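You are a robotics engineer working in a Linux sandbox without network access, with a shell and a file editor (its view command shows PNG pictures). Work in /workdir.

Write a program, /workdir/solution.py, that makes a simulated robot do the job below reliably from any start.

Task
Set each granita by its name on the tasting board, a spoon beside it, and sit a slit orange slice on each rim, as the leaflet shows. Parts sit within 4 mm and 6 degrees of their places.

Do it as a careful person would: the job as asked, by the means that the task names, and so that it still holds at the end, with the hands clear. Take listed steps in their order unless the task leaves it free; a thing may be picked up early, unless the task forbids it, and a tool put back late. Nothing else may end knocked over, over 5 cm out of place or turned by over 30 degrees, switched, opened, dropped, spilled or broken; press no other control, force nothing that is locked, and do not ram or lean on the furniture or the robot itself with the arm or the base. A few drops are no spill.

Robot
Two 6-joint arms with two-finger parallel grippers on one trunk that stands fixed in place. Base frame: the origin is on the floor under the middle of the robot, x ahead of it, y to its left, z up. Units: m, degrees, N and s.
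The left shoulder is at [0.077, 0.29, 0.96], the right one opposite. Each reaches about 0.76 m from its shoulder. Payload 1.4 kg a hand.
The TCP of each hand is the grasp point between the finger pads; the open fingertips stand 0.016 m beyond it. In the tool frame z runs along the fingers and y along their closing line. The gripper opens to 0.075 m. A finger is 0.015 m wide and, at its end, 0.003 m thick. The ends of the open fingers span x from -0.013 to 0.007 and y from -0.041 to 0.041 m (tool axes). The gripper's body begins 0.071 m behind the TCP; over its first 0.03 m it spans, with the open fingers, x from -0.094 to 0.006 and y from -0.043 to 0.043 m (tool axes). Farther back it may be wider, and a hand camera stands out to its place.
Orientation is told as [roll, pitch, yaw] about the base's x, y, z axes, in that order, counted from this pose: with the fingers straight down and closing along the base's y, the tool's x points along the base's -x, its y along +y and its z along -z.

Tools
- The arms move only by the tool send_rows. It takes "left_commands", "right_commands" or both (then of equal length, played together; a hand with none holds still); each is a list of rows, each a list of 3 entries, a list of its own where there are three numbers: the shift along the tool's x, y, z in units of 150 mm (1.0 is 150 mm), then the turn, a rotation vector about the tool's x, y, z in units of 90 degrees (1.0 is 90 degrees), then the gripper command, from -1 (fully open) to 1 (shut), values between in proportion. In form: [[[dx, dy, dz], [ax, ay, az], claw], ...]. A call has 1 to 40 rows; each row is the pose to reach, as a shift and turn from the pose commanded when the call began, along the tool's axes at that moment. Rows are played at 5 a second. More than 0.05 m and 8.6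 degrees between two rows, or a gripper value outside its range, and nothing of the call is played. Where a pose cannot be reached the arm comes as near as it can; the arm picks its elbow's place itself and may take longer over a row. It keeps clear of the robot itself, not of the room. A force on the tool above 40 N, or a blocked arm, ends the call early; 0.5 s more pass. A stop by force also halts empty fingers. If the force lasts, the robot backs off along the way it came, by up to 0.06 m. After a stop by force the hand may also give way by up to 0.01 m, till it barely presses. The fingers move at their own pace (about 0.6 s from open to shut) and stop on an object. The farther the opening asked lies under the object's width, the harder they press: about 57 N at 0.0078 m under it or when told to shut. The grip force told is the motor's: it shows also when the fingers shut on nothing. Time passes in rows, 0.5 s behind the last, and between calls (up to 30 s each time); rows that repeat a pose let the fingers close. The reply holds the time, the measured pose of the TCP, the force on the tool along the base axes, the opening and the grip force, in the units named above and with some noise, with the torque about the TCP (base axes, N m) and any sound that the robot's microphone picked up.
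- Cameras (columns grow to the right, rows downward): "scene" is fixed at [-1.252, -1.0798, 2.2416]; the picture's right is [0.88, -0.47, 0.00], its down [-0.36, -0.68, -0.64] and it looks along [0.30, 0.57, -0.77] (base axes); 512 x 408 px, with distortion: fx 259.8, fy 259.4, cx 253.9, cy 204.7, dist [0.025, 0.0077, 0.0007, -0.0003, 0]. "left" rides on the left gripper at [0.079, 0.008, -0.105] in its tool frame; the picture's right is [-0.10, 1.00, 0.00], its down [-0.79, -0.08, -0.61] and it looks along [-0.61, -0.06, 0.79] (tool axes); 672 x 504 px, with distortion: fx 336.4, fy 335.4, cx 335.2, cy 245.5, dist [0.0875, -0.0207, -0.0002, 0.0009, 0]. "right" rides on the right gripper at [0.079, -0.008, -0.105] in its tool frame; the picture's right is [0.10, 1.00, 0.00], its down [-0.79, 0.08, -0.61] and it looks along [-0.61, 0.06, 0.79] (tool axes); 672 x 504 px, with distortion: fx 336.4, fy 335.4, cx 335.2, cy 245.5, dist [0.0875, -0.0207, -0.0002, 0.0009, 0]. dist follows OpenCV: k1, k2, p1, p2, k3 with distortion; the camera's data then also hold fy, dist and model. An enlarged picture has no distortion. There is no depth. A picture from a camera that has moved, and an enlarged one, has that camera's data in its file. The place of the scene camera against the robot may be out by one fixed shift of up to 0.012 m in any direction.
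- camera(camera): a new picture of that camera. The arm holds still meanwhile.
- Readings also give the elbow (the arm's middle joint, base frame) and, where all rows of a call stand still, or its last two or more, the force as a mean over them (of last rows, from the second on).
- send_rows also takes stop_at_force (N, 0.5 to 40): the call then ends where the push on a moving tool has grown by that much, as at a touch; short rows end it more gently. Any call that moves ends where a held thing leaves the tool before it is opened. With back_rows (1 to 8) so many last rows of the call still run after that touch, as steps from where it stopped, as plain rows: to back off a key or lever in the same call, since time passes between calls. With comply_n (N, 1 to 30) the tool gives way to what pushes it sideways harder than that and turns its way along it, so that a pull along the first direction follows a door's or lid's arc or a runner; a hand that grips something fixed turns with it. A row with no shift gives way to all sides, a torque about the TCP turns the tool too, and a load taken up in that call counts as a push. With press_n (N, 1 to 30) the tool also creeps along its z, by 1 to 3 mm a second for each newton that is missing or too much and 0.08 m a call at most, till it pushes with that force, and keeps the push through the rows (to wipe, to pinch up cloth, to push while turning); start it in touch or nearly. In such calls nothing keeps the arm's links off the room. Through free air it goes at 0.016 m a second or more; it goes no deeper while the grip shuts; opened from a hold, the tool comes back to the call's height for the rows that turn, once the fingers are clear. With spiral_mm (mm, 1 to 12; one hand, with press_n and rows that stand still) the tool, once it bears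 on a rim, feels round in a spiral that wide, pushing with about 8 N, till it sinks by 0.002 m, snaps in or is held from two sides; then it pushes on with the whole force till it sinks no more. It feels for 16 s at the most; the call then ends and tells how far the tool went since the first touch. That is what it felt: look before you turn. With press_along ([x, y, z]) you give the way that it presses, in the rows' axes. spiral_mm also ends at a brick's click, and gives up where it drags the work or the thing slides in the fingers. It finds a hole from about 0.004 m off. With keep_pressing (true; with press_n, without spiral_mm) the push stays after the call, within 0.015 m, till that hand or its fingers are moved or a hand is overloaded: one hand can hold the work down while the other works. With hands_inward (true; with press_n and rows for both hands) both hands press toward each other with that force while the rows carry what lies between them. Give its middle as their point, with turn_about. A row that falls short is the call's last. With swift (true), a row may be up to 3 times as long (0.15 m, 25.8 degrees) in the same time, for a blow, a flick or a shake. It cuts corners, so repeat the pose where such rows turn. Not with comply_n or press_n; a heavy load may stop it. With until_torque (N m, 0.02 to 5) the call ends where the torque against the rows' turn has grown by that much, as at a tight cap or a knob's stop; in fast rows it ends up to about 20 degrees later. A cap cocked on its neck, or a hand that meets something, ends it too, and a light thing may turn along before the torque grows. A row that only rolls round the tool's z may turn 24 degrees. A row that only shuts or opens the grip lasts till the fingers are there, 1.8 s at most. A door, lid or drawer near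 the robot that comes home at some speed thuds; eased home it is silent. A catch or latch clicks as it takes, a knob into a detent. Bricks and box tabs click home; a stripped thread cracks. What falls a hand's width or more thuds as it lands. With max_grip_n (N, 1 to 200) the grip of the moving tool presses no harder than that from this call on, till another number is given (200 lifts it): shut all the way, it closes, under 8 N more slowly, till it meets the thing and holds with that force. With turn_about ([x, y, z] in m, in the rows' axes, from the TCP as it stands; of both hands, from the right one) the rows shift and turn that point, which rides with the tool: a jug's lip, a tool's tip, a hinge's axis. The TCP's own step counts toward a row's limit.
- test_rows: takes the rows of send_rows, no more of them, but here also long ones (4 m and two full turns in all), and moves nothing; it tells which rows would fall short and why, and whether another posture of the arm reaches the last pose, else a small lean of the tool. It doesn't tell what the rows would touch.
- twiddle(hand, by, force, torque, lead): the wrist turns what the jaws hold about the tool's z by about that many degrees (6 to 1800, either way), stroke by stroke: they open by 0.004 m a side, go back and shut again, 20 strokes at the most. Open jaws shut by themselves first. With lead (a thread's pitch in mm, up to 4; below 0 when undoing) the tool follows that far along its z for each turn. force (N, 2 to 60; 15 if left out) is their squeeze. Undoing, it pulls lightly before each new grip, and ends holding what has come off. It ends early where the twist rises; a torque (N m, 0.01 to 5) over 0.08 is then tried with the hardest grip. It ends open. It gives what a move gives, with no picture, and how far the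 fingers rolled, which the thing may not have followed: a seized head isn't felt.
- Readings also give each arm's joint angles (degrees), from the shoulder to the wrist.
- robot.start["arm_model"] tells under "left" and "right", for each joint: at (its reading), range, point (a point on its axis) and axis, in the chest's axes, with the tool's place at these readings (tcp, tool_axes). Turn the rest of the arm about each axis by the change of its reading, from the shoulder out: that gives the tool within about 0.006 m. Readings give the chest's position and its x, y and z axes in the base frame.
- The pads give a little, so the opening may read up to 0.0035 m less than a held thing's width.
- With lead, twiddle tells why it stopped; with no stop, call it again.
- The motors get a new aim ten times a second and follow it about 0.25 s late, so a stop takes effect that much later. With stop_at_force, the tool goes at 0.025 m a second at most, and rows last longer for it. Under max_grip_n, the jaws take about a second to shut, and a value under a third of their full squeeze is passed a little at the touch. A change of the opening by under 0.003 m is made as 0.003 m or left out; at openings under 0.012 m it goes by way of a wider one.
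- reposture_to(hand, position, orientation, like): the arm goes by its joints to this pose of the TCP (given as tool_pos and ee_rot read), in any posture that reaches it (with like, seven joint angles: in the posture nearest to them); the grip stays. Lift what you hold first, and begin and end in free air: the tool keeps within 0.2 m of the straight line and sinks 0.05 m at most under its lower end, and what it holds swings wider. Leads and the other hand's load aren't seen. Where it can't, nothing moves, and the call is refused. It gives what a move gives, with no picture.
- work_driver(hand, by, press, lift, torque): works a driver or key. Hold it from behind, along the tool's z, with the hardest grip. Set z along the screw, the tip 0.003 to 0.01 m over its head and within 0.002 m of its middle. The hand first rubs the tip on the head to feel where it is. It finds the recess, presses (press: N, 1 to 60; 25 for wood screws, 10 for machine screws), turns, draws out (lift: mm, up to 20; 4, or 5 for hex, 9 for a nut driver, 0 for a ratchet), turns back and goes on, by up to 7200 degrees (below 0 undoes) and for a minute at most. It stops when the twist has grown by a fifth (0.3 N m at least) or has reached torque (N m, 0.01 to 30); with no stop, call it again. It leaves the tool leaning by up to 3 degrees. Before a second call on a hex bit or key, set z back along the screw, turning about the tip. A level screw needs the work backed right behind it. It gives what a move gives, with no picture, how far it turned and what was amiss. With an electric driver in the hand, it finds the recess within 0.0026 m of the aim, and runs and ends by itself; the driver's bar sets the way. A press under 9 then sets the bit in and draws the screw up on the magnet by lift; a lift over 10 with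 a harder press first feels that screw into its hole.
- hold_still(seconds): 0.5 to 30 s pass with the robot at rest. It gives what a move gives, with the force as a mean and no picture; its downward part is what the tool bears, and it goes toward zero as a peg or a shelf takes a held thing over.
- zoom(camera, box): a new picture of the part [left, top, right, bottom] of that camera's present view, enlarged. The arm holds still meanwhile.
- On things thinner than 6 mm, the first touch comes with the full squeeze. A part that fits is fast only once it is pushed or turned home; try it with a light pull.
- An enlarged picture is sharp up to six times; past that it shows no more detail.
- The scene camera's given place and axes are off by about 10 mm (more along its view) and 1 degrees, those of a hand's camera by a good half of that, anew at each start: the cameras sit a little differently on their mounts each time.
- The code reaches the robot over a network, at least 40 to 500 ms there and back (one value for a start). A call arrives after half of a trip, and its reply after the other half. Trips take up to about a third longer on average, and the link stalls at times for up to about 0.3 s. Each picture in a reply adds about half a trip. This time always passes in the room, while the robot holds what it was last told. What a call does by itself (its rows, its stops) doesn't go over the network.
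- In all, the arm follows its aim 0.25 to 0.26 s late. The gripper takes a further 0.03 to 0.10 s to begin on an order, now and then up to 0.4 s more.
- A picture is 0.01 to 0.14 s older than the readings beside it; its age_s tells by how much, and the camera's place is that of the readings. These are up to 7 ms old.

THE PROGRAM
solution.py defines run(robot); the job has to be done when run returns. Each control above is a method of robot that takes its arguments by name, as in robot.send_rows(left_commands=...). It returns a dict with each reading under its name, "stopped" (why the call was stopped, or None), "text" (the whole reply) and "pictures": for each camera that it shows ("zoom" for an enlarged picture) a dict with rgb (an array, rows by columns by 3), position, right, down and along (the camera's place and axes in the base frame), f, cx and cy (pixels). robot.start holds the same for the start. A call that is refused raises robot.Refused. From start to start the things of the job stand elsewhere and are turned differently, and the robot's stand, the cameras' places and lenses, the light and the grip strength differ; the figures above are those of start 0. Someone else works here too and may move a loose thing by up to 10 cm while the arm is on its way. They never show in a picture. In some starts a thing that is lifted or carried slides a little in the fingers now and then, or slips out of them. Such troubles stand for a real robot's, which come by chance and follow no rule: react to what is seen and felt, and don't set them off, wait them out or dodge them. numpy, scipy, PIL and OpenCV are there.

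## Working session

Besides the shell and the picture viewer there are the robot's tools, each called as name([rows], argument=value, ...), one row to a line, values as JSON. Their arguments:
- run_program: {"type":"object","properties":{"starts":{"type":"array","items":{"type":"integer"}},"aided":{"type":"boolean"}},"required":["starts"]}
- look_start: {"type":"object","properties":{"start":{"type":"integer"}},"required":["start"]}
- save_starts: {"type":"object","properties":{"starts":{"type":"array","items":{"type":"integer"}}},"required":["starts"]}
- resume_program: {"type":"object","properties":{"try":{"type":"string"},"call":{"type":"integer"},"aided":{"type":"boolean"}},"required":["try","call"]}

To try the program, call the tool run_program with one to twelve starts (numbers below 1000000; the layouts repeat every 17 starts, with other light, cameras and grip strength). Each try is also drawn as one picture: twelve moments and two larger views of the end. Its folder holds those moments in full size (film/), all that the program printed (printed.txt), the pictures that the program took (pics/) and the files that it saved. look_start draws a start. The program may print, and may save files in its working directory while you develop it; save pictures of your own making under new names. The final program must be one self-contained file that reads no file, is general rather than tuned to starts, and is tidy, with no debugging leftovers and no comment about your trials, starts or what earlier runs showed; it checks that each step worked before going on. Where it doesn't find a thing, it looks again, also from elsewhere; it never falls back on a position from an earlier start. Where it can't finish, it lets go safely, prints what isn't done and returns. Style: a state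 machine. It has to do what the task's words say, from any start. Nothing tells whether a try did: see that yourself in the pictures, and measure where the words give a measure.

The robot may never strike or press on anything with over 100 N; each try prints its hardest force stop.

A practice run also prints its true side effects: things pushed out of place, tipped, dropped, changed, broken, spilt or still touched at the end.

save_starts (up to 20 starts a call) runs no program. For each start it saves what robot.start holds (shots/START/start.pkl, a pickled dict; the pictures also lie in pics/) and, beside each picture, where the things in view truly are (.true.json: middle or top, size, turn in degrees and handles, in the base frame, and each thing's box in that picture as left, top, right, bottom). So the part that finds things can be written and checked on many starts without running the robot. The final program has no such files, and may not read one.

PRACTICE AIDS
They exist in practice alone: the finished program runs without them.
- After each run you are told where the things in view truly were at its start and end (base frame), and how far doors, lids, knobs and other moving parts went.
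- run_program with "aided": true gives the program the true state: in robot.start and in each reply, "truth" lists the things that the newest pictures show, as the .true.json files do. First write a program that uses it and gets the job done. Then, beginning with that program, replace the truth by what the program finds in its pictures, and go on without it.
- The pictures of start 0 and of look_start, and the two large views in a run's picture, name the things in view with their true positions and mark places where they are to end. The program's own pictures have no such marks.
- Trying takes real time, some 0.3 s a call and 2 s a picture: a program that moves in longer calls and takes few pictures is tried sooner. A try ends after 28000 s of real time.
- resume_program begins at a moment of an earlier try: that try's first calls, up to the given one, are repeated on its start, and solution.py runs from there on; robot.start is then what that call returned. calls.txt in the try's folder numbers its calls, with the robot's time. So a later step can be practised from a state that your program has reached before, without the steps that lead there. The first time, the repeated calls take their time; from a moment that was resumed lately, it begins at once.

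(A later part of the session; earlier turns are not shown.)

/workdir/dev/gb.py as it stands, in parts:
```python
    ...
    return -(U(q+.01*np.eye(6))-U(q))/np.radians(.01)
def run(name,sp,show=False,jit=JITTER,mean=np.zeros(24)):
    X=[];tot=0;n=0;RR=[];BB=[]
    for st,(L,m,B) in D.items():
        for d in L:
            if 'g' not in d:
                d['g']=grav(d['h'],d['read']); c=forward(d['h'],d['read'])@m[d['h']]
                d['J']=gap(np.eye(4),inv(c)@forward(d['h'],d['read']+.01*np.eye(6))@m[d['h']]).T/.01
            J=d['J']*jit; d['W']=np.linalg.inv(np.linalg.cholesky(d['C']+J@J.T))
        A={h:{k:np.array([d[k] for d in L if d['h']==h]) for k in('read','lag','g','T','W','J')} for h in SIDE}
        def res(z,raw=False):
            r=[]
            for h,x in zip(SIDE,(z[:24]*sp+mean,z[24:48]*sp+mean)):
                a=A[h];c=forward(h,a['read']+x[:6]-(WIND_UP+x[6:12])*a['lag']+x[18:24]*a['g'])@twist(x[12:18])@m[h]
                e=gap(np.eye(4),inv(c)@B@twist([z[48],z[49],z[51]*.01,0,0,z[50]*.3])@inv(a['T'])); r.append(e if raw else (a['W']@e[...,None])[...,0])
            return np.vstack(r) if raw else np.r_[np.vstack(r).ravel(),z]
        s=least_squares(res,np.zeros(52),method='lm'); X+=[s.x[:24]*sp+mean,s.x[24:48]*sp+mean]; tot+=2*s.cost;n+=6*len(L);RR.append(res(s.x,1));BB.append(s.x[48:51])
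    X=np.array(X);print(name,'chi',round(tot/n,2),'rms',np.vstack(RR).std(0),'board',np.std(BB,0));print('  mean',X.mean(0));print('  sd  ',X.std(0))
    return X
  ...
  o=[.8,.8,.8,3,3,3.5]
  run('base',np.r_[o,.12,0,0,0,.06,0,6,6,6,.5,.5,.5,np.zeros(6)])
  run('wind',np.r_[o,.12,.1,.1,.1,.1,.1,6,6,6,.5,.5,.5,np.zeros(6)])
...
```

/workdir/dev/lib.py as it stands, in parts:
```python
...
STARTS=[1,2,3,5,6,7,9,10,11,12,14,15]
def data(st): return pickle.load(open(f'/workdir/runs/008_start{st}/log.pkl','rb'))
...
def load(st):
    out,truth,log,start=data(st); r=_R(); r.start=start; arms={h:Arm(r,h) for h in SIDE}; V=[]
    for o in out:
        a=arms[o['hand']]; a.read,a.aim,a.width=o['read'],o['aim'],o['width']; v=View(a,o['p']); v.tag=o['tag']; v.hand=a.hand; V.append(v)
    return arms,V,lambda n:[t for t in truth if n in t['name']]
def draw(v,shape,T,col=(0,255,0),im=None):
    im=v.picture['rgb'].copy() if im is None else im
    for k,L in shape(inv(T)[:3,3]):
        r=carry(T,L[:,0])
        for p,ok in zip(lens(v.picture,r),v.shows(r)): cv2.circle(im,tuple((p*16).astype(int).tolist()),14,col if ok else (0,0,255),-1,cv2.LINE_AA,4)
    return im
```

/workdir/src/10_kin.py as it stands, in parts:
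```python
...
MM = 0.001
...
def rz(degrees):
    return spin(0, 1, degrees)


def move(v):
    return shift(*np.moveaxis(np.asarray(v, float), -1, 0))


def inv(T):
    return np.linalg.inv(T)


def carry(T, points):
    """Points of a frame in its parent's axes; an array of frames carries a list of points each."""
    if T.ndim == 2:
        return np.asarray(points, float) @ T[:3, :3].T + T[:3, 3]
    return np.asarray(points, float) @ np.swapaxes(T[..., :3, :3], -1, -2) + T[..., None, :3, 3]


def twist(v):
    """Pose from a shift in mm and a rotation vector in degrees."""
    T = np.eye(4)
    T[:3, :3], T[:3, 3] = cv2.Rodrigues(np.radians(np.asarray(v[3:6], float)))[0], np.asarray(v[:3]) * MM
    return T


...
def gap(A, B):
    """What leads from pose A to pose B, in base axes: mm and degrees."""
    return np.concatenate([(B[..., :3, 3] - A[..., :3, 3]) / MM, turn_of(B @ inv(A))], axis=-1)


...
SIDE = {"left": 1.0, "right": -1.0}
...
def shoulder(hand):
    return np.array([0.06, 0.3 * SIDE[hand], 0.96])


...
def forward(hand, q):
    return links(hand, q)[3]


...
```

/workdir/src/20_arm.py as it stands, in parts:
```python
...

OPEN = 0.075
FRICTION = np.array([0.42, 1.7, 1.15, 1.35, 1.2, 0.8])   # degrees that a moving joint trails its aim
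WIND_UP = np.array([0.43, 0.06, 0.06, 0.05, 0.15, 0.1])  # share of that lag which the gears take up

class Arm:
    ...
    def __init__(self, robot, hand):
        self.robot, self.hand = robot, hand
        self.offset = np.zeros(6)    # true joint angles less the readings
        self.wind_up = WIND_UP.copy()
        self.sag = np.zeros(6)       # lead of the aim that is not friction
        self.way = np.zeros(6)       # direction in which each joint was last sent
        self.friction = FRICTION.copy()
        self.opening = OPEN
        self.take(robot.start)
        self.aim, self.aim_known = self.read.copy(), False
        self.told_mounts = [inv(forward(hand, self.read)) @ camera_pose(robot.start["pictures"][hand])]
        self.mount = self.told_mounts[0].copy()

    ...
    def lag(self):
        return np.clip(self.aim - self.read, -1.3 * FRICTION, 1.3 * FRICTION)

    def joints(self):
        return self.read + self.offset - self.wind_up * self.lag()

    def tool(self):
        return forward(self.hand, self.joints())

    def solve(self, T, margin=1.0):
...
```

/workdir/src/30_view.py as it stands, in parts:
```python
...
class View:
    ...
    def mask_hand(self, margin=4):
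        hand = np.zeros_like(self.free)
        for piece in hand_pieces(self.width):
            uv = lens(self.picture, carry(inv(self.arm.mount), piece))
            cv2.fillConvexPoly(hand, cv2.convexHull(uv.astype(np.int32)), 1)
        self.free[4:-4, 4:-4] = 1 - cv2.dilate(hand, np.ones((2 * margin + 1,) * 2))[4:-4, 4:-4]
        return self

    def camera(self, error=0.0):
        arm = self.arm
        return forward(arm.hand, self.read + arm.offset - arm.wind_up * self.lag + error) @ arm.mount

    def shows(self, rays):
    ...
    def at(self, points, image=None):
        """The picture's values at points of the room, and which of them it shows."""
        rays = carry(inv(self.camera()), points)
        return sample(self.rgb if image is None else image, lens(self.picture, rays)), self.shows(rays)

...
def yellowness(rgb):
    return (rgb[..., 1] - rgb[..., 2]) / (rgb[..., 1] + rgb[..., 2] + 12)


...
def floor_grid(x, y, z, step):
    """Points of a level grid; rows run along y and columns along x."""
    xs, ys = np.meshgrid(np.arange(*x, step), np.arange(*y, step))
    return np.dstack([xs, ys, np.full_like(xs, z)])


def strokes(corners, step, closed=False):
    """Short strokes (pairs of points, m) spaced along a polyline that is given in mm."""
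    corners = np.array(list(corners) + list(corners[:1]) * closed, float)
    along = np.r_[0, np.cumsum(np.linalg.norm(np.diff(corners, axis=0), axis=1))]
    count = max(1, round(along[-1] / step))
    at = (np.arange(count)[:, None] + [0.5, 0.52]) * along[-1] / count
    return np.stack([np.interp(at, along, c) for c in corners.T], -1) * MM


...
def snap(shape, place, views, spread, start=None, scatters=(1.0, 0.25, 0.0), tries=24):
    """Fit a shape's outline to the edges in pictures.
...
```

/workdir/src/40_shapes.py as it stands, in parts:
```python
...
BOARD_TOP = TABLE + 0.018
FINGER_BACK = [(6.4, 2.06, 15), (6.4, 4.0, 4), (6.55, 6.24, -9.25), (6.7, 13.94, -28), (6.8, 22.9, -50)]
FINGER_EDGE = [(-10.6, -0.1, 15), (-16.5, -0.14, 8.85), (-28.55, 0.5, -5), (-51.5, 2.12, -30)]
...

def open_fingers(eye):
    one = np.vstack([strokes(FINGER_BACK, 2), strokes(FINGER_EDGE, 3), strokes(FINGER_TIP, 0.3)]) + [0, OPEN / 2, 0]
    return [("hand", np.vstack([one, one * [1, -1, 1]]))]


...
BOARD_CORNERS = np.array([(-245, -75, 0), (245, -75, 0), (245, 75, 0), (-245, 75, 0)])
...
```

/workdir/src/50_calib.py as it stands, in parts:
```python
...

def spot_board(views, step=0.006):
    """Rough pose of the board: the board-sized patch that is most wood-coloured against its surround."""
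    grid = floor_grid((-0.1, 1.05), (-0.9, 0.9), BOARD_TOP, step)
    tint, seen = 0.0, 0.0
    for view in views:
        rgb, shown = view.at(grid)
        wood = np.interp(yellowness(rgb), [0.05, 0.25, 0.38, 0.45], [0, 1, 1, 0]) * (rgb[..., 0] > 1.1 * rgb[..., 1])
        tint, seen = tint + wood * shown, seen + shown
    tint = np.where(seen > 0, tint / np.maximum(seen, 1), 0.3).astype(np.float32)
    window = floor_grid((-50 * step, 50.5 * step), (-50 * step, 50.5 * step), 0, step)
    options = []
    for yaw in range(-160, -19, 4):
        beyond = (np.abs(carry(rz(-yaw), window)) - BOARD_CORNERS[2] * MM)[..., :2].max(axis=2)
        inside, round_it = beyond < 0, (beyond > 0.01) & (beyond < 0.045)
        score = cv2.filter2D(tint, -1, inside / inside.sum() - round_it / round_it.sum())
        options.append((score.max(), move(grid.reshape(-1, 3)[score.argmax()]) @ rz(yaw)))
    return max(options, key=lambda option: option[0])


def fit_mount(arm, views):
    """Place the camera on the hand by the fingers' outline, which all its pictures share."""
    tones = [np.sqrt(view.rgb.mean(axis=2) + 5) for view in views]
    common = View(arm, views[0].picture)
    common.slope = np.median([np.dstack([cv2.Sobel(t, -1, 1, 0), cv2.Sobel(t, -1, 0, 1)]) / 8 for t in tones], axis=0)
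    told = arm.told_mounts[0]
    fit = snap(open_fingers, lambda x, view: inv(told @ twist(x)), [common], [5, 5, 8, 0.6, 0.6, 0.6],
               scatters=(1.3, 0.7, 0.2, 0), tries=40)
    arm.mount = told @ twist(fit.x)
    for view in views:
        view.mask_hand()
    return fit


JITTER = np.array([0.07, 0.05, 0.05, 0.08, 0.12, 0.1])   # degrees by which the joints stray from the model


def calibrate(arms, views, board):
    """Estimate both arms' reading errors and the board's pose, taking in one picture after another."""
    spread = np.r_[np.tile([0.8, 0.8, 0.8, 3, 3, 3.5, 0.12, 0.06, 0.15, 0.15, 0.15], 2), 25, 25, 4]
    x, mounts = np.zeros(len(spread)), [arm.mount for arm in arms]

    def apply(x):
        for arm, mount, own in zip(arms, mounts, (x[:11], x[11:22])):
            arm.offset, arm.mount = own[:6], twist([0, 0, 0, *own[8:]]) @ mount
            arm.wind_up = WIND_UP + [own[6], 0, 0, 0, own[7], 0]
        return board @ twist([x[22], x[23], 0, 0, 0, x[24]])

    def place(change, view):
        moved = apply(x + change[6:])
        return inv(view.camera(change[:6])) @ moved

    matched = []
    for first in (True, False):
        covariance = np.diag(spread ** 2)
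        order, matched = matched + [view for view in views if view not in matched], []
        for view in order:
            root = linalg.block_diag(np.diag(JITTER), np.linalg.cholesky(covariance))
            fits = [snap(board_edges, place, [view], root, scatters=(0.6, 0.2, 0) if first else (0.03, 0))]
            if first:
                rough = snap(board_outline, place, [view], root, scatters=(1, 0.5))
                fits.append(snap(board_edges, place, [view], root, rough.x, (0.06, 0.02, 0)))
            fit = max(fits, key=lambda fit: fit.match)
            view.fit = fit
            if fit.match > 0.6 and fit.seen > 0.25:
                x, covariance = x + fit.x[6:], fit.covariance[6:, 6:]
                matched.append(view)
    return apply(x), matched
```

```bash
cd /workdir && python3 - <<'E'
s=open('dev/gb.py').read()
s=s.replace("np.r_[np.vstack(r).ravel(),z]","np.r_[rob(np.vstack(r)).ravel(),z]").replace("def run(","""def rob(r):
    c=(r**2).sum(1,keepdims=True)+1e-9; rob.c=c[:,0]; return r*np.sqrt(12*np.log1p(c/12)/c)
def run(""").replace("BB.append(s.x[48:51])","BB.append(s.x[48:51]);res(s.x)\n        if show: print(st,s.x[48:51],' '.join('%s%.0f'%(d['tag'][:2],c) for d,c in zip(L,rob.c)))").replace("np.vstack(RR).std(0)","1.48*np.median(np.abs(np.vstack(RR)),0)")
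s=s[:s.index("  run('base'")]+'''  mean=np.zeros(24);mean[12:15]=1.5,0,-6
  run('base',np.r_[o,.12,0,0,0,.06,0,1,1,1,.3,.3,.3,np.zeros(6)],1,mean=mean)
  run('wind',np.r_[o,.12,.1,.1,.1,.1,.1,1,1,1,.3,.3,.3,np.zeros(6)],mean=mean)
  run('grav',np.r_[o,.12,.1,.1,.1,.1,.1,1,1,1,.3,.3,.3,0,.2,.2,1,1,0],mean=mean)
'''
open('dev/gb.py','w').write(s)
E
python3 dev/gb.py
```

```text
1 [ 2.58  2.25 -1.89] wh14 ca82 ca41 ca5 ca30 ca50 wi12 wh10 ca11 ca6 ca10 ca3 ca12 ca14 wi31 wi1 wi10
2 [-1.07 -4.82 -0.1 ] wh1 ca5 ca8 ca13 ca494 ca9 ca5 wi8 wi3 wh3 ca1 ca3 ca6 ca3 ca2 ca1 wi6 wi1 wi3
3 [-0.61 -1.84  0.69] ca7 ca2 ca2 ca5 ca5 wi12 wi3 wh3 ca3 ca15 ca0 ca2 ca3 ca5 wi2 wi1 wi2
5 [ 1.52 -4.7  -1.27] wh3 ca2 ca3 ca3 ca7 ca7 wi8 wi2 wi2 wh14 ca19 ca29 ca47 ca8 ca39 ca47 wi16
6 [-0.63 -3.24 -0.43] wh2 ca1 ca8 ca7 ca3 ca10 ca7 wi15 wi3 wi3 wh4 ca2 ca23 ca1 ca3 ca3 ca1 wi11 wi2
7 [-2.24 -5.12  1.82] wh3 ca8 ca30 ca6 ca3 ca6 ca15 wi16 wi2 wh6 ca2 ca4 ca2 ca4 ca4 ca7 wi13 wi2 wi5
9 [-3.36 -5.46  0.48] wh3 ca10 ca35 ca19 ca4 ca19 ca9 wi35 wi7 wi2 wh4 ca1 ca5 ca1 ca4 ca2 ca4 wi11 wi4 wi5
10 [ 4.54  2.94 -2.38] wh1 ca8 ca6 ca28 ca3 ca3 ca26 wi9 wi10 wi8 wh43 ca127 ca35 ca170 ca4020 ca5 ca51
11 [ 1.38 -3.97  0.9 ] wh3 ca2 ca6 ca2 ca3 ca10 ca9 wi3 wi3 wi3 wh3 ca5 ca13 ca5 ca4 ca6 ca7 wi2 wi9
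12 [ 1.13  1.05 -1.46] wh1 ca3 ca5 ca1 ca6 ca5 ca22 wi9 wi5 wi2 wh3 ca2 ca2 ca5 ca2 ca1 ca4 wi8 wi3 wi3
14 [-3.96 -4.02  0.47] ca6 ca17 ca7 ca5 ca7 wi7 wi4 wi2 wh3 ca6 ca14 ca2 ca1 ca3 ca1 wi10 wi8 wi2
15 [ 1.37 -4.69  1.51] wh4 ca4 ca3 ca2 ca2 ca4 ca6 wi3 wi2 wi2 wh4 ca4 ca5 ca10 ca4 ca6 ca1 wi1 wi15
base chi 1.36 rms [0.99 1.15 0.58 0.18 0.14 0.13] board [2.39 2.9  1.3 ]
  mean [ 0.04  0.68 -0.45  1.35 -0.04 -0.08  0.02  0.    0.    0.   -0.01  0.    1.56  0.09 -6.36  0.02  0.01 -0.01  0.    0.    0.    0.    0.    0.  ]
  sd   [0.6  0.91 1.2  1.9  1.07 1.74 0.04 0.   0.   0.   0.02 0.   0.54 0.37 0.84 0.2  0.22 0.02 0.   0.   0.   0.   0.   0.  ]
wind chi 1.27 rms [0.99 0.99 0.48 0.19 0.12 0.11] board [2.32 2.86 1.31]
  mean [ 0.03  0.71 -0.51  1.38 -0.04 -0.09  0.01 -0.01 -0.03  0.01 -0.02 -0.02  1.57  0.08 -6.31  0.03 -0.   -0.01  0.    0.    0.    0.    0.    0.  ]
  sd   [0.59 0.9  1.16 1.87 1.07 1.76 0.04 0.03 0.05 0.04 0.04 0.04 0.54 0.38 0.8  0.2  0.22 0.03 0.   0.   0.   0.   0.   0.  ]
grav chi 1.11 rms [0.9  1.03 0.44 0.13 0.12 0.08] board [2.06 2.79 1.27]
  mean [ 0.04  0.34 -0.31  1.28 -0.05 -0.09  0.01  0.   -0.03 -0.01 -0.01 -0.02  1.5   0.05 -5.96  0.03 -0.03 -0.    0.    0.03 -0.05  0.43 -0.25  0.  ]
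  sd   [0.58 1.13 0.49 1.92 1.05 1.75 0.04 0.03 0.05 0.03 0.03 0.05 0.44 0.38 0.61 0.18 0.18 0.02 0.   0.03 0.18 0.24 0.4  0.  ]
```

```bash
cd /workdir && python3 - <<'E'
s=open('dev/gb.py').read()
s=s.replace('z[:24]','z[:N]').replace('z[24:48]','z[N:2*N]').replace('s.x[:24]','s.x[:N]').replace('s.x[24:48]','s.x[N:2*N]').replace('z[48],z[49],z[51]*.01,0,0,z[50]*.3','z[-4]*BS,z[-3]*BS,z[-1]*ZS,0,0,z[-2]*.3*BS').replace('s.x[48:51]','s.x[-4:]*[BS,BS,.3*BS,ZS]').replace('np.zeros(52)','np.zeros(2*N+4)').replace('mean=np.zeros(24)):','mean=None,BS=5,ZS=.01):')
s=s.replace("x[18:24]*a['g'])","x[18:24]*a['g']+x[24:30]*np.sin(np.radians(a['read']))+x[30:36]*np.cos(np.radians(a['read']))+x[36:42]*np.tanh(a['g']/.15))").replace("def rob","N=42\ndef rob")
s=s.replace("print('  mean',X.mean(0));print('  sd  ',X.std(0))","print('  mean',X.mean(0)[sp>0]);print('  sd  ',X.std(0)[sp>0])").replace("np.std(BB,0)","np.mean(BB,0),np.std(BB,0)")
s=s[:s.index("  mean=np.zeros(24)")]+'''  mean=np.zeros(N);mean[12:15]=1.5,0,-6; Z=np.zeros(6);b=np.r_[o,.12,0,0,0,.06,0,1,1,1,.3,.3,.3]
  run('base',np.r_[b,Z,Z,Z,Z],mean=mean)
  run('z',np.r_[b,Z,Z,Z,Z],mean=mean,ZS=5)
  run('sincos',np.r_[b,Z,Z+1,Z+1,Z],mean=mean)
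  run('backlash',np.r_[b,Z,Z,Z,0,0,0,0,.5,.5],mean=mean)
  run('grav',np.r_[b,0,.1,.2,1,1,0,Z,Z,Z],mean=mean)
'''
open('dev/gb.py','w').write(s)
E
python3 dev/gb.py
```

```text
base chi 0.91 rms [0.8  0.82 0.51 0.15 0.11 0.1 ] board [ 1.89 -4.27 -0.23 -0.  ] [9.11 4.81 0.95 0.  ]
  mean [-0.14  0.44 -0.1   1.37 -0.05 -0.1   0.01 -0.01  1.78  0.12 -6.5   0.03 -0.08 -0.01]
  sd   [0.91 0.46 0.58 1.91 1.07 1.71 0.04 0.02 0.45 0.38 0.72 0.2  0.1  0.03]
z chi 0.91 rms [0.78 0.79 0.51 0.15 0.11 0.1 ] board [ 1.91 -4.09 -0.23 -0.54] [9.06 4.91 0.95 1.07]
  mean [-0.14  0.49 -0.1   1.32 -0.05 -0.1   0.01 -0.01  1.82  0.12 -6.39  0.03 -0.08 -0.01]
  sd   [0.91 0.48 0.58 1.9  1.07 1.71 0.04 0.02 0.47 0.38 0.7  0.2  0.11 0.03]
sincos chi 0.72 rms [0.73 0.79 0.45 0.12 0.1  0.08] board [ 2.   -4.26 -0.23  0.  ] [8.27 4.66 0.89 0.  ]
  mean [-0.09  0.16  0.12  1.1  -0.16 -0.07  0.   -0.    1.84  0.08 -6.22  0.02 -0.1  -0.01 -0.01  0.31 -0.36  0.22  0.08  0.05 -0.05  0.18 -0.17  0.4   0.09 -0.04]
  sd   [0.34 0.36 0.33 1.69 0.99 1.72 0.04 0.02 0.42 0.39 0.49 0.2  0.1  0.03 0.36 0.25 0.53 0.28 0.17 0.07 0.45 0.43 0.19 0.21 0.2  0.09]
backlash chi 0.9 rms [0.79 0.86 0.5  0.15 0.11 0.09] board [ 1.92 -4.22 -0.23 -0.  ] [9.05 4.8  0.95 0.  ]
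  mean [-0.14  0.45 -0.12  1.37 -0.06 -0.11  0.   -0.    1.76  0.12 -6.54  0.03 -0.07 -0.01 -0.06  0.  ]
  sd   [0.91 0.47 0.6  1.91 1.05 1.71 0.04 0.01 0.45 0.38 0.69 0.2  0.1  0.03 0.09 0.  ]
grav chi 0.77 rms [0.72 0.84 0.38 0.11 0.09 0.08] board [ 2.14 -4.4  -0.25  0.  ] [8.59 4.7  0.92 0.  ]
  mean [-0.16  0.14 -0.2   1.3  -0.07 -0.11 -0.   -0.    1.73  0.09 -6.03  0.03 -0.1  -0.01  0.02  0.01  0.37 -0.15]
  sd   [0.87 0.72 0.27 1.93 1.05 1.72 0.04 0.01 0.45 0.38 0.55 0.19 0.1  0.03 0.02 0.09 0.28 0.32]
```

```bash
cd /workdir && python3 - <<'E'
s=open('dev/gb.py').read()
s=s.replace("N=42","N=48").replace("c=forward(h,a['read']+x","c=move(shoulder(h))@twist(x[42:48])@move(-shoulder(h))@forward(h,a['read']+x")
s=s[:s.index("  run('base'")]+'''  run('basepos',np.r_[b,Z,Z,Z,Z,4,4,4,0,0,0],mean=mean)
  run('basetilt',np.r_[b,Z,Z,Z,Z,0,0,0,.5,.5,0],mean=mean)
  run('both+grav',np.r_[b,0,.1,.2,1,1,0,Z,Z,Z,4,4,4,.5,.5,0],1,mean=mean)
'''
open('dev/gb.py','w').write(s)
E
python3 dev/gb.py; python3 -c "
import pickle
for st in (1,5,9,10):
    s=pickle.load(open(f'shots/{st}/start.pkl','rb')); print({k:v for k,v in s.items() if 'chest' in k})"
```

```text
basepos chi 0.81 rms [0.75 0.72 0.49 0.14 0.11 0.09] board [ 0.26 -3.25 -0.11 -0.  ] [2.96 3.43 0.49 0.  ]
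  mean [-0.01  0.43 -0.05  1.35 -0.05 -0.12  0.01 -0.01  1.88  0.13 -6.44  0.04 -0.1  -0.01  1.1   0.18  0.29]
  sd   [0.45 0.37 0.51 1.99 1.04 1.81 0.04 0.02 0.37 0.37 0.56 0.22 0.09 0.03 3.56 1.93 2.01]
basetilt chi 0.82 rms [0.76 0.74 0.43 0.14 0.1  0.08] board [ 1.88 -4.4  -0.21 -0.  ] [9.22 4.79 0.94 0.  ]
  mean [-0.13  0.59 -0.07  1.36 -0.14 -0.06  0.01 -0.    1.8   0.12 -6.58  0.03 -0.08 -0.01  0.03 -0.26]
  sd   [0.92 0.42 0.57 1.91 1.04 1.71 0.04 0.02 0.46 0.4  0.73 0.21 0.1  0.03 0.24 0.25]
1 [ 1.16  3.81 -0.96 -0.  ] wh2 ca8 ca2 ca3 ca2 ca0 wi1 wh1 ca2 ca2 ca2 ca1 ca4 ca2 wi4 wi1 wi2
2 [-1.03 -5.51  0.03  0.  ] wh1 ca3 ca2 ca13 ca561 ca4 ca2 wi2 wi3 wh2 ca1 ca2 ca2 ca1 ca2 ca0 wi1 wi0 wi1
3 [-0.06 -2.75  0.16  0.  ] ca4 ca1 ca0 ca1 ca1 wi5 wi2 wh1 ca3 ca10 ca1 ca1 ca0 ca0 wi1 wi1 wi1
5 [ 3.15 -8.72 -0.4   0.  ] wh1 ca1 ca3 ca3 ca1 ca1 wi1 wi1 wi0 wh4 ca2 ca9 ca5 ca1 ca6 ca1 wi2
6 [-0.61 -3.89 -0.04  0.  ] wh2 ca0 ca2 ca8 ca0 ca2 ca2 wi2 wi2 wi1 wh2 ca2 ca13 ca1 ca1 ca1 ca0 wi3 wi1
7 [-2.2  -6.13  0.44 -0.  ] wh2 ca3 ca8 ca6 ca1 ca4 ca3 wi2 wi2 wh2 ca2 ca4 ca2 ca1 ca3 ca1 wi2 wi1 wi1
9 [-2.88 -7.07  0.08  0.  ] wh4 ca1 ca10 ca7 ca1 ca3 ca1 wi5 wi1 wi2 wh2 ca2 ca4 ca1 ca1 ca1 ca0 wi2 wi0 wi1
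10 [ 7.11 -0.73 -0.96 -0.  ] wh1 ca0 ca4 ca2 ca1 ca1 ca1 wi1 wi0 wi1 wh8 ca2 ca1 ca393 ca3800 ca1 ca12
11 [ 1.28 -4.13  0.38 -0.  ] wh1 ca3 ca3 ca1 ca1 ca5 ca1 wi1 wi2 wi3 wh2 ca5 ca6 ca2 ca1 ca6 ca2 wi1 wi4
12 [ 0.46  0.4  -0.23 -0.  ] wh0 ca2 ca2 ca1 ca3 ca3 ca1 wi3 wi1 wi1 wh1 ca1 ca1 ca1 ca0 ca0 ca0 wi1 wi1 wi0
14 [-3.73 -5.58  0.13  0.  ] ca0 ca2 ca7 ca1 ca2 wi0 wi1 wi3 wh2 ca2 ca12 ca1 ca1 ca1 ca1 wi5 wi3 wi1
15 [ 2.07 -5.52  0.43  0.  ] wh2 ca2 ca1 ca2 ca2 ca1 ca2 wi1 wi2 wi1 wh4 ca13 ca4 ca2 ca1 ca4 ca1 wi1 wi3
both+grav chi 0.57 rms [0.61 0.62 0.3  0.1  0.08 0.06] board [ 0.39 -3.82 -0.08  0.  ] [2.81 3.36 0.46 0.  ]
  mean [-0.    0.24 -0.18  1.33 -0.15 -0.05 -0.01  0.    1.76  0.1  -6.11  0.03 -0.11 -0.01  0.03  0.02  0.36 -0.02  1.28  0.21 -0.19  0.05 -0.31]
  sd   [0.4  0.51 0.27 2.   1.06 1.84 0.04 0.01 0.39 0.39 0.44 0.2  0.09 0.03 0.02 0.08 0.35 0.34 3.4  1.89 1.62 0.25 0.23]
{'chest position': [0.0, 0.0001, 0.96], 'chest axes': [[1.0, -0.0002, 0.0], [0.0002, 1.0, 0.0], [0.0, 0.0, 1.0]]}
{'chest position': [0.0001, 0.0001, 0.9601], 'chest axes': [[1.0, 0.0, 0.0], [0.0, 1.0, 0.0], [0.0, 0.0, 1.0]]}
{'chest position': [0.0001, 0.0, 0.96], 'chest axes': [[1.0, 0.0004, 0.0], [-0.0004, 1.0, 0.0], [0.0, 0.0, 1.0]]}
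{'chest position': [-0.0001, -0.0, 0.96], 'chest axes': [[1.0, 0.0, 0.0], [0.0, 1.0, 0.0], [0.0, 0.0, 1.0]]}
```

```bash
cd /workdir && cat > t.py <<'E'
exec(open('dev/lib.py').read())
for st in STARTS:
    out=data(st)[0]
    for i,o in enumerate(out):
        d=o['read']-o['before']; lag=o['aim']-o['read']
        if np.abs(d).max()>.25 or (np.abs(lag)/FRICTION).max()>1.7 or (o['read'][2]<26 and 'fing' not in o['tag']): print(st,i,o['hand'][0],o['tag'][:4],o['read'].round(0),d,lag)
E
python3 t.py
```

```text
1 2 l whol [-37.  34.  51.  71. -17. -10.] [-0.02 -0.05  0.01 -0.04 -0.11  0.01] [-0.23  2.18 -2.7  -0.46 -1.29 -0.92]
1 16 l glas [-11.  49.  48.  57.  -1.  72.] [ 0.04  0.14 -0.29  0.04 -0.04  0.09] [ 0.25 -2.7   0.9   1.15  1.12  1.04]
1 38 r glas [-76. -37. 134.  64.   0.   1.] [ 0.11  0.05 -0.07 -0.01  0.   -0.07] [-1.15 -0.71  1.4  -1.43  1.31  1.31]
1 44 r wide [  48.    5.  111.   72.  -17. -112.] [-0.03  0.04 -0.   -0.03  0.01  0.01] [-0.16  0.88 -0.92  1.11 -1.04 -1.54]
1 45 r spoo [  48.    5.  111.   72.  -17. -112.] [-0.01  0.   -0.   -0.01  0.   -0.01] [-0.15  0.88 -0.92  1.12 -1.04 -1.52]
2 3 l cal [-36.  52.  45.  66.  15. -99.] [ 0.02 -0.17  0.35 -0.04  0.13  0.07] [-0.46  2.12 -1.82  1.07  0.76 -0.79]
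2 8 l cal [-43.  64.  28.  65.  26.  11.] [-0.01 -0.03  0.02  0.02 -0.    0.02] [-0.3   2.02 -1.97  1.74 -0.94 -1.  ]
2 24 r surv [35. 14. 67. 78.  1.  0.] [-0.07 -0.03  0.07 -0.04  0.02  0.06] [ 0.87 -1.27  0.33  1.05  0.68  0.39]
3 4 l cal [-20.  55.  46.  50.  -8. 108.] [-0.06 -0.14  0.25 -0.06  0.01 -0.03] [ 0.58 -2.01  0.03 -0.67 -1.24  0.69]
3 14 l glas [ -9.  59.  25.  78.  -6. -58.] [-0.12  0.03  0.   -0.03  0.08  0.03] [ 0.26 -0.3   0.29 -0.15 -1.07 -0.78]
3 16 l wide [-26.  48.  48.  79. -11. 111.] [-0.1  -0.16  0.26 -0.01  0.06  0.05] [-0.28  1.74 -1.72  1.08 -1.26  0.99]
3 30 r cal [ 24.  52.  49.  52. -24.  -4.] [-0.03 -0.03 -0.04  0.11 -0.    0.09] [ 0.4   2.32 -2.37  1.97 -0.89  0.7 ]
3 31 r fing [ 24.  52.  49.  52. -24.  -3.] [-0.02 -0.02 -0.04  0.03  0.01  0.01] [ 0.39  2.28 -2.31  1.93 -0.89  0.69]
3 32 r fing [ 24.  52.  49.  52. -24.  -3.] [ 0.    0.   -0.02  0.02 -0.    0.  ] [ 0.39  2.28 -2.29  1.91 -0.89  0.69]
3 38 r glas [-15.  61.  25.  68.   8.  90.] [ 0.01  0.05 -0.1  -0.1   0.03  0.12] [ 0.4   1.41 -0.5   0.73  0.65  0.73]
5 5 l cal [-40.  61.  22.  69.  21.  36.] [ 0.04 -0.05  0.15  0.25 -0.05 -0.1 ] [-0.63 -1.7   3.58 -1.17  1.19 -0.79]
5 39 r wide [ 19.  36.  71.  78. -11.  71.] [-0.09  0.01 -0.08  0.03  0.01  0.28] [ 0.46 -2.3   1.14  0.78 -1.22  0.7 ]
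6 8 l cal [-44.  61.  25.  71.  27.  13.] [ 0.03 -0.01  0.01  0.05 -0.07 -0.04] [-0.31  1.35 -0.18  0.81 -1.06 -1.11]
7 0 l surv [15. 15. 67. 77.  0. -0.] [-0.01 -0.01 -0.04  0.02 -0.01 -0.05] [-0.37  1.52 -1.96 -0.43  1.   -0.81]
7 31 r cal [ 33.  53.  48.  58. -29. -15.] [-0.05  0.    0.02  0.04  0.01  0.06] [ 0.45  2.02 -2.16  1.87 -0.92  0.68]
7 32 r fing [ 33.  53.  48.  58. -29. -15.] [-0.03  0.03 -0.01 -0.02  0.01  0.05] [ 0.43  2.01 -2.11  1.84 -0.9   0.69]
7 33 r fing [ 33.  53.  48.  58. -29. -15.] [ 0.    0.01 -0.01  0.    0.    0.  ] [ 0.42  2.   -2.1   1.84 -0.9   0.69]
7 34 r fing [ 33.  53.  48.  58. -29. -15.] [-0.05  0.05 -0.02 -0.05  0.02  0.04] [ 0.41  1.97 -2.    1.69 -0.73  0.7 ]
7 35 r fing [ 33.  53.  48.  58. -29. -15.] [ 0.    0.   -0.01 -0.    0.    0.  ] [ 0.4   1.97 -1.99  1.69 -0.74  0.69]
9 31 r cal [ 32.  48.  57.  52. -27. -13.] [-0.01 -0.03  0.04  0.   -0.02  0.01] [ 0.48  2.15 -2.21  2.09 -1.21  0.78]
9 32 r fing [ 32.  48.  57.  52. -27. -13.] [-0.01 -0.01  0.01 -0.05  0.03 -0.  ] [ 0.46  2.12 -2.17  2.05 -1.18  0.78]
9 33 r fing [ 32.  48.  57.  52. -27. -13.] [ 0.   -0.01  0.01 -0.01 -0.    0.  ] [ 0.46  2.13 -2.18  2.07 -1.18  0.77]
9 39 r glas [ -11.   48.   56.   42.   -3. -103.] [-0.02  0.16 -0.29  0.07  0.01 -0.16] [ 0.49  1.42 -0.78 -1.62 -0.84 -0.79]
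10 3 l cal [ -25.   60.   31.   70.   11. -110.] [ 0.19 -0.04 -0.    0.03 -0.08 -0.17] [-0.73  2.08 -1.76  0.17  1.14 -0.88]
10 4 l cal [-10.  51.  51.  54.  -8. 113.] [ 0.07  0.2  -0.39  0.07 -0.03  0.14] [ 0.5  -2.7   1.46 -1.52 -0.86  0.8 ]
10 8 l cal [-32.  60.  35.  57.  21.  -1.] [ 0.03  0.01  0.06 -0.04 -0.04 -0.09] [-0.5   2.48 -2.84  2.13 -0.81 -0.97]
10 9 l fing [-32.  60.  34.  57.  21.  -1.] [ 0.03  0.    0.07 -0.05 -0.03 -0.03] [-0.48  2.45 -2.76  2.05 -0.8  -0.93]
10 10 l fing [-32.  60.  35.  57.  21.  -1.] [-0.   -0.02  0.04 -0.03 -0.   -0.01] [-0.48  2.47 -2.79  2.08 -0.8  -0.93]
10 11 l fing [-32.  60.  34.  57.  20.  -1.] [ 0.05  0.03  0.01 -0.05 -0.08 -0.02] [-0.47  2.34 -2.51  1.92 -0.64 -0.92]
10 12 l fing [-32.  60.  34.  57.  20.  -1.] [ 0.   -0.    0.01 -0.01 -0.01 -0.01] [-0.47  2.35 -2.51  1.93 -0.62 -0.92]
10 17 l wide [-13.  37.  67.  70. -11. 113.] [ 0.1   0.22 -0.37  0.1  -0.07  0.05] [-0.67 -2.5   1.4  -1.29 -0.81  0.99]
10 39 r glas [ 4. 62. 26. 67. -1. 73.] [-0.04  0.24  0.13 -0.12  0.02  0.01] [ 0.33  1.51 -3.51  1.87 -1.18  0.9 ]
11 3 l cal [ -27.   63.   25.   72.   12. -108.] [-0.08  0.14 -0.18 -0.07  0.14 -0.16] [-0.34  0.51  1.07  0.35  0.91 -0.94]
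11 8 l cal [-33.  63.  29.  60.  21.   1.] [ 0.   -0.07  0.05  0.33  0.02 -0.06] [-0.37  1.81 -1.19  1.35 -0.95 -1.12]
11 15 l glas [ -1.  56.  45.  46.   0. -99.] [-0.02  0.13 -0.26  0.07 -0.01 -0.06] [ 0.43 -2.1   0.21 -1.02 -0.84 -0.99]
11 17 l wide [-13.  38.  65.  69. -12. 108.] [-0.15 -0.03 -0.01  0.01  0.02  0.29] [-0.37 -1.69  0.52 -1.22 -0.87  0.89]
11 22 l garn [-24.  32.  73.  57.  -4. -10.] [ 0.06  0.04 -0.03 -0.01 -0.17 -0.26] [ 0.34  1.35 -1.08 -1.03 -0.78 -1.02]
11 26 r cal [  7.  63.  27.  69.  15. -97.] [ 0.02 -0.01 -0.    0.03  0.   -0.03] [-0.42  2.57 -3.01  2.14  1.06 -0.72]
11 31 r cal [ 33.  62.  31.  59. -21.   0.] [ 0.03 -0.03  0.06  0.11 -0.02  0.09] [ 0.42  2.67 -2.89  2.31  0.82  0.51]
11 32 r fing [ 33.  62.  31.  59. -21.   0.] [ 0.01 -0.01  0.01 -0.02 -0.02  0.01] [ 0.4   2.61 -2.78  2.21  0.81  0.49]
11 33 r fing [ 33.  62.  31.  59. -21.   0.] [ 0.   -0.    0.01 -0.01 -0.    0.  ] [ 0.4   2.61 -2.78  2.22  0.81  0.49]
11 34 r fing [ 33.  62.  30.  59. -21.   0.] [ 0.01 -0.03  0.01  0.01  0.03 -0.01] [ 0.37  2.41 -2.41  1.85  0.83  0.52]
11 35 r fing [ 33.  62.  30.  59. -21.   0.] [ 0.01 -0.    0.   -0.01  0.   -0.  ] [ 0.36  2.41 -2.41  1.86  0.83  0.52]
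11 36 r fing [ 33.  62.  30.  59. -21.   0.] [ 0.   -0.04  0.01  0.02  0.03 -0.02] [ 0.37  2.38 -2.36  1.86  0.75  0.51]
11 37 r fing [ 33.  62.  30.  59. -21.   0.] [-0. -0.  0. -0.  0. -0.] [ 0.37  2.38 -2.36  1.86  0.74  0.51]
12 0 l surv [15. 15. 67. 77. -0.  0.] [ 0.03  0.03 -0.04  0.02 -0.03 -0.02] [-0.45  1.58 -2.19 -0.65 -1.07 -0.95]
12 8 l cal [-42.  66.  23.  67.  26.  10.] [-0.    0.17  0.16  0.18 -0.07 -0.11] [-0.47  0.97  0.27  0.58 -1.01 -0.87]
12 28 r cal [ 9. 61. 26. 76.  2.  6.] [ 0.03 -0.03 -0.03  0.03 -0.04 -0.08] [-0.6   2.47 -2.5   1.7   0.74 -0.84]
12 39 r glas [-11.  40.  62.  50.  -2. -79.] [ 0.05 -0.04  0.11 -0.15 -0.   -0.06] [ 0.52  1.79 -2.   -0.31 -0.83 -0.95]
14 0 l surv [15. 15. 66. 77.  0. -0.] [-0.02  0.01  0.05 -0.05  0.    0.  ] [-0.77  1.4  -1.65 -0.74  0.54 -0.59]
14 2 l whol [-34.  48.  28.  74.  -4.  16.] [-0.01 -0.02  0.15  0.37 -0.03  0.03] [ 0.35  1.22 -1.15  1.21 -1.13  0.76]
14 4 l cal [-24.  55.  43.  58.  -8. 113.] [ 0.02  0.15 -0.29 -0.01  0.05  0.16] [ 0.4   1.47 -0.78  1.12 -0.81  0.72]
14 5 l cal [-34.  53.  37.  63.  10.  19.] [ 0.04 -0.11 -0.46 -0.16 -0.02 -0.15] [-0.49 -1.34 -0.56  0.93  0.92 -0.72]
14 37 r glas [-14.  17.  90.  55.  -0.  -0.] [ 0.01  0.03 -0.01  0.05  0.01  0.01] [-0.77 -1.88  1.27  1.2   1.35  1.04]
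15 3 l cal [ -26.   50.   52.   53.   10. -108.] [-0.03  0.22 -0.29  0.04  0.19 -0.17] [-0.51  1.41  1.08 -1.29  0.85 -0.53]
15 26 r cal [   8.   64.   29.   68.   10. -113.] [ 0.01  0.02  0.02 -0.06  0.17 -0.  ] [-0.36  3.19 -3.95  1.39  1.06 -0.94]
```

```bash
cd /workdir && python3 - <<'E'
s=open('src/40_shapes.py').read()
a=s.index('FINGER_BACK =');b=s.index('def open_fingers')
s=s[:a]+'''FINGER_BACK = [(8.1, 2.06, 8.9), (8.1, 4.0, -2.1), (8.25, 6.24, -15.35), (8.4, 13.94, -34.1), (8.5, 22.9, -56.1)]
FINGER_EDGE = [(-8.9, -0.1, 8.9), (-14.8, -0.14, 2.75), (-26.85, 0.5, -11.1), (-49.8, 2.12, -36.1)]
FINGER_TIP = [(8.8, 0.24, 9.9), (8.5, 1.1, 10.15)]


def hand_pieces(width):
    """Convex pieces of the gripper, as the hand's own camera sees it."""
    tip = FINGER_TIP + FINGER_BACK[:3] + FINGER_EDGE + [(8, 0, -15)]
    root = FINGER_BACK[2:] + FINGER_EDGE[2:] + [(8, 0, -15), (8.5, 28, -68), (-80, 2, -68)]
    pieces = [(np.array(part) * MM + [0, width / 2, 0]) * [1, side, 1] for part in (tip, root) for side in (1, -1)]
    return pieces + [np.array([(10, y, z) for y in (-50, 0, 50) for z in (-59, -85)]) * MM]


'''+s[b:]
open('src/40_shapes.py','w').write(s)

s=open('src/30_view.py').read()
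s=s.replace('''        arm = self.arm
        return forward(arm.hand, self.read + arm.offset - arm.wind_up * self.lag + error) @ arm.mount
''','''        return self.arm.tool(self.arm.true_joints(self.read, self.lag) + error) @ self.arm.mount
''')
open('src/30_view.py','w').write(s)

s=open('src/20_arm.py').read()
s=s.replace('''    def joints(self):
        return self.read + self.offset - self.wind_up * self.lag()

    def tool(self):
        return forward(self.hand, self.joints())
''','''    def error(self, q):
        """True joint angles less their readings, in a posture."""
        droop = self.droop * np.sin(np.radians(q[..., 1:4].sum(axis=-1, keepdims=True)))
        return self.offset + self.gain * np.sin(np.radians(q - WORKING)) + droop * [0, 0, 0, 1, 0, 0]

    def true_joints(self, read, lag):
        return read + self.error(read) - self.wind_up * lag

    def joints(self):
        return self.true_joints(self.read, self.lag())

    def tool(self, q=None):
        return self.base @ forward(self.hand, self.joints() if q is None else q)
''').replace('''        self.wind_up = WIND_UP.copy()
''','''        self.gain, self.droop, self.base = np.zeros(6), 0.0, np.eye(4)
        self.wind_up = WIND_UP.copy()
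''').replace('OPEN = 0.075\n','OPEN = 0.075\nWORKING = np.array([0, 50, 60, 40, 0, 0.0])              # a posture in the middle of the work\n')
open('src/20_arm.py','w').write(s)

s=open('src/50_calib.py').read()
a=s.index('def spot_board');b=s.index('def fit_mount')
s=s[:a]+'''def lock_board(place, view, spread):
    """Fit the board in one picture, both directly and by way of its wood-coloured silhouette."""
    rough = snap(board_outline, place, [view], spread, scatters=(1, 0.5))
    return max(snap(board_edges, place, [view], spread, scatters=(0.7, 0.2, 0.05, 0)),
               snap(board_edges, place, [view], spread, rough.x, (0.1, 0.03, 0)), key=lambda fit: fit.match)


def spot_board(views, step=0.008):
    """Rough pose of the board: the board-sized wood-coloured patch whose edges fit best, or None."""
    grid = floor_grid((-0.2, 1.1), (-1.0, 1.0), BOARD_TOP, step)
    tint, seen = 0.0, 0.0
    for view in views:
        rgb, shown = view.at(grid)
        wood = np.interp(yellowness(rgb), [0.05, 0.25, 0.38, 0.45], [0, 1, 1, 0]) * (rgb[..., 0] > 1.05 * rgb[..., 1])
        tint, seen = tint + wood * shown, seen + shown
    tint = np.where(seen > 0, tint / np.maximum(seen, 1), 0.3).astype(np.float32)
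    reachable = np.all([np.linalg.norm(grid - shoulder(hand), axis=2) < 0.92 for hand in SIDE], axis=0)
    window = floor_grid((-38 * step, 38.5 * step), (-38 * step, 38.5 * step), 0, step)
    yaws, scores = range(-160, -19, 4), []
    for yaw in yaws:
        beyond = (np.abs(carry(rz(-yaw), window)) - BOARD_CORNERS[2] * MM)[..., :2].max(axis=2)
        inside, round_it = beyond < 0, (beyond > 0.01) & (beyond < 0.045)
        scores.append(cv2.filter2D(tint, -1, inside / inside.sum() - round_it / round_it.sum()) * reachable)
    for cell in summits(np.max(scores, axis=0), 8, 0.05)[:4]:
        guess = move(grid[cell]) @ rz(yaws[np.argmax(scores, axis=0)[cell]])

        def place(x, view):
            return inv(view.camera(x[:6]) @ move(x[9:] * MM)) @ guess @ twist([x[6], x[7], 0, 0, 0, x[8]])

        fits = [lock_board(place, view, np.r_[OFFSETS, 25, 20, 4, 5, 5, 5]) for view in views]
        fits = [fit.x for fit in fits if fit.match > 0.68 and fit.seen > 0.4]
        if fits:
            x = np.median(fits, axis=0)
            return guess @ twist([x[6], x[7], 0, 0, 0, x[8]])
    return None


'''+s[b:s.index('JITTER =')]+'''def calibrate(arms, views, board):
    """Estimate both arms' reading errors and the board's pose, taking in one picture after another."""
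    own = np.r_[OFFSETS, 0.6, 0.6, 0.6, 0.5, 0.5, 0.2, 0.1, 0.05, 0.5, 3, 2, 2, 0.3, 0.3, 0.25, 0.15, 0.05]
    spread = np.r_[own, own, 25, 25, 4]
    x, mounts = np.zeros(len(spread)), {arm: arm.mount for arm in arms}

    def apply(x, arm):
        e = x[arms.index(arm) * len(own):]
        arm.offset, arm.gain, arm.droop = e[:6], e[6:12], e[14]
        arm.wind_up = WIND_UP + [e[12], 0, 0, 0, e[13], 0]
        arm.base = move(shoulder(arm.hand)) @ twist([*e[15:20], 0]) @ move(-shoulder(arm.hand))
        arm.mount = twist([0, 0, 0, *e[20:23]]) @ mounts[arm]
        return board @ twist([x[-3], x[-2], 0, 0, 0, x[-1]])

    def place(change, view):
        moved = apply(x + change[6:], view.arm)
        return inv(view.camera(change[:6])) @ moved

    matched = []
    for _ in range(2):
        covariance = np.diag(spread ** 2)
        trusted, matched = matched, []
        for view in trusted + [view for view in views if view not in trusted]:
            root = linalg.block_diag(np.diag(JITTER), np.linalg.cholesky(covariance))
            if view in trusted:
                fit = snap(board_edges, place, [view], root, scatters=(0.03, 0))
            else:
                fit = lock_board(place, view, root)
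            view.fit = fit
            if fit.match > 0.68 and fit.seen > 0.25:
                x, covariance = x + fit.x[6:], fit.covariance[6:, 6:]
                matched.append(view)
    return [apply(x, arm) for arm in arms][0], matched
'''
s=s.replace('def lock_board','''OFFSETS = np.array([0.7, 0.6, 0.6, 2.8, 2, 2.8])         # degrees by which the joints' readings may be out
JITTER = np.array([0.07, 0.05, 0.05, 0.08, 0.12, 0.1])   # degrees by which they stray from any model


def lock_board''',1)
open('src/50_calib.py','w').write(s)
s=open('src/30_view.py').read()
s=s.replace('def strokes(','''def summits(score, apart, least):
    """Cells of a map's local maxima above a level, highest first."""
    cells = np.argwhere((score == ndimage.maximum_filter(score, 2 * apart + 1)) & (score > least))
    return sorted(map(tuple, cells), key=lambda cell: -score[cell])


def strokes(''')
open('src/30_view.py','w').write(s)
s=open('dev/lib.py').read()
s+='''
def loadc(st):
    arms,V,get=load(st); cal,B=pickle.load(open(f'/workdir/dev/c{st}.pkl','rb'))
    for h,a in arms.items(): a.__dict__.update(cal[h])
    for v in V: v.mask_hand()
    t=get('board')[0]; W=B@inv(move(t['centre'][:2]+[.768])@rz(t['yaw']))
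    return arms,V,get,B,W
'''
open('dev/lib.py','w').write(s)
E
cat > dev/cal.py <<'E'
exec(open('dev/lib.py').read())
for st in map(int,sys.argv[1:]):
    arms,V,get=load(st);t0=time.time()
    B=spot_board([v.mask_hand(14) for v in V if v.tag=='survey']);t1=time.time()
    if B is None: print(st,'none'); continue
    t=get('board')[0]; T=move(t['centre'][:2]+[.768])@rz(t['yaw'])
    C=[v for v in V if v.tag=='whole']+[v for v in V if v.tag in('cal','wide')]
    m=[fit_mount(a,[v for v in V if v.hand==h and v.tag in('survey','whole','cal')]).match for h,a in arms.items()]
    B2,M=calibrate(list(arms.values()),C,B)
    print(st,gap(T,B)[[0,1,5]],gap(T,B2)[[0,1,5]],'%.0fs %.0fs'%(t1-t0,time.time()-t1),' '.join('%.0f'%(v.fit.match*100) for v in C if v.fit.seen>.25),flush=True)
    pickle.dump(({h:{k:getattr(a,k) for k in 'offset gain droop wind_up base mount'.split()} for h,a in arms.items()},B2),open(f'dev/c{st}.pkl','wb'))
E
python3 dev/cal.py 1 2 3 5 6 7 > a.txt & python3 dev/cal.py 9 10 11 12 14 15 > b.txt; wait; cat a.txt b.txt
```

```text
1 [ 9.17  5.83 -0.23] [ 1.88 -6.19 -1.15] 0s 5s 78 83 74 73 86 86 86 86 75 69 85 90 91 90 88 90 59 76 79
2 [  2.83 -13.72  -1.33] [-6.33  0.58 -0.08] 0s 6s 87 80 88 83 91 20 83 91 82 86 56 84 82 87 83 82 86 43 58 42
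3 [-9.92  3.23  1.53] [-3.64  0.23  0.19] 0s 6s 73 82 80 81 83 83 79 78 71 57 80 78 88 86 85 87 84 72 76
5 [-14.99  13.75   2.26] [-12.28  -8.9   -0.85] 0s 7s 88 77 90 85 91 91 87 86 82 74 81 84 84 83 75 81 50 65 68
6 [ 1.73  1.49 -0.11] [-4.68  1.65  0.02] 0s 6s 85 77 91 85 92 88 87 90 83 88 72 80 82 88 83 78 86 71 68 69
7 [-7.49 -1.    0.54] [-8.13  5.6   0.66] 0s 6s 79 81 52 79 88 89 86 89 83 70 81 82 85 86 78 84 71 66 71
9 [ 1.61 -8.64 -1.78] [-8.51  5.48  0.29] 0s 5s 81 83 86 79 90 85 82 86 83 83 68 84 84 90 87 84 88 75 72 78
10 [-7.78  2.19  0.84] [ -2.56 -18.08  -1.88] 0s 5s 89 82 91 84 91 89 90 90 88 82 74 52 86 42 19 87 32
11 [-12.57  -0.18  -0.07] [-5.73 -2.4   0.32] 0s 6s 82 82 86 76 89 87 87 89 76 82 70 45 83 89 88 82 85 56 73
12 [-3.4   9.59  0.5 ] [ 0.28 -1.36 -0.29] 0s 6s 85 84 87 81 91 90 85 90 78 80 73 84 88 90 89 84 91 78 74 83
14 [-9.84 -1.65 -2.59] [-7.21  8.07  0.38] 0s 6s 19 81 92 84 91 90 82 85 85 57 83 85 86 87 79 86 63 72 72
15 [-5.16 -5.17 -0.57] [-6.85 -3.38  0.37] 1s 6s 83 79 89 82 89 90 85 88 89 74 64 88 87 89 86 84 87 59 38
```

```bash
cd /workdir && cat > t.py <<'E'
exec(open('dev/lib.py').read())
ims=[]
for st in (14,2,10):
    arms,V,get,B,W=loadc(st)
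    for v in V:
        if v.tag in('whole','cal','wide'):
            f=snap(board_edges,lambda x,v:inv(v.camera(x))@B,[v],JITTER)
            if f.match<.44 and f.seen>.25: print(st,v.tag,v.hand,v.read,v.picture['age_s'],f.match); ims.append(draw(v,board_edges,inv(v.camera())@B)[:300][::-1,::-1])
grid(ims[:6],2)
E
python3 t.py
```

```text
14 whole left [-33.99  47.61  28.05  73.55  -3.52  16.46] 0.035 0.18989417078920648
2 cal left [-33.29  37.41  77.35  27.99   6.02   6.95] 0.039 0.20263376781725936
10 cal right [ 20.18  58.03  29.69  66.57  -9.02 -18.17] 0.046 0.33953032788224496
10 cal right [23.7  44.64 65.52 32.09  1.2   1.51] 0.043 0.18651194752778533
10 cal right [ 35.41  54.96  38.15  60.08 -22.71  -2.51] 0.054 0.3723033739694237
```

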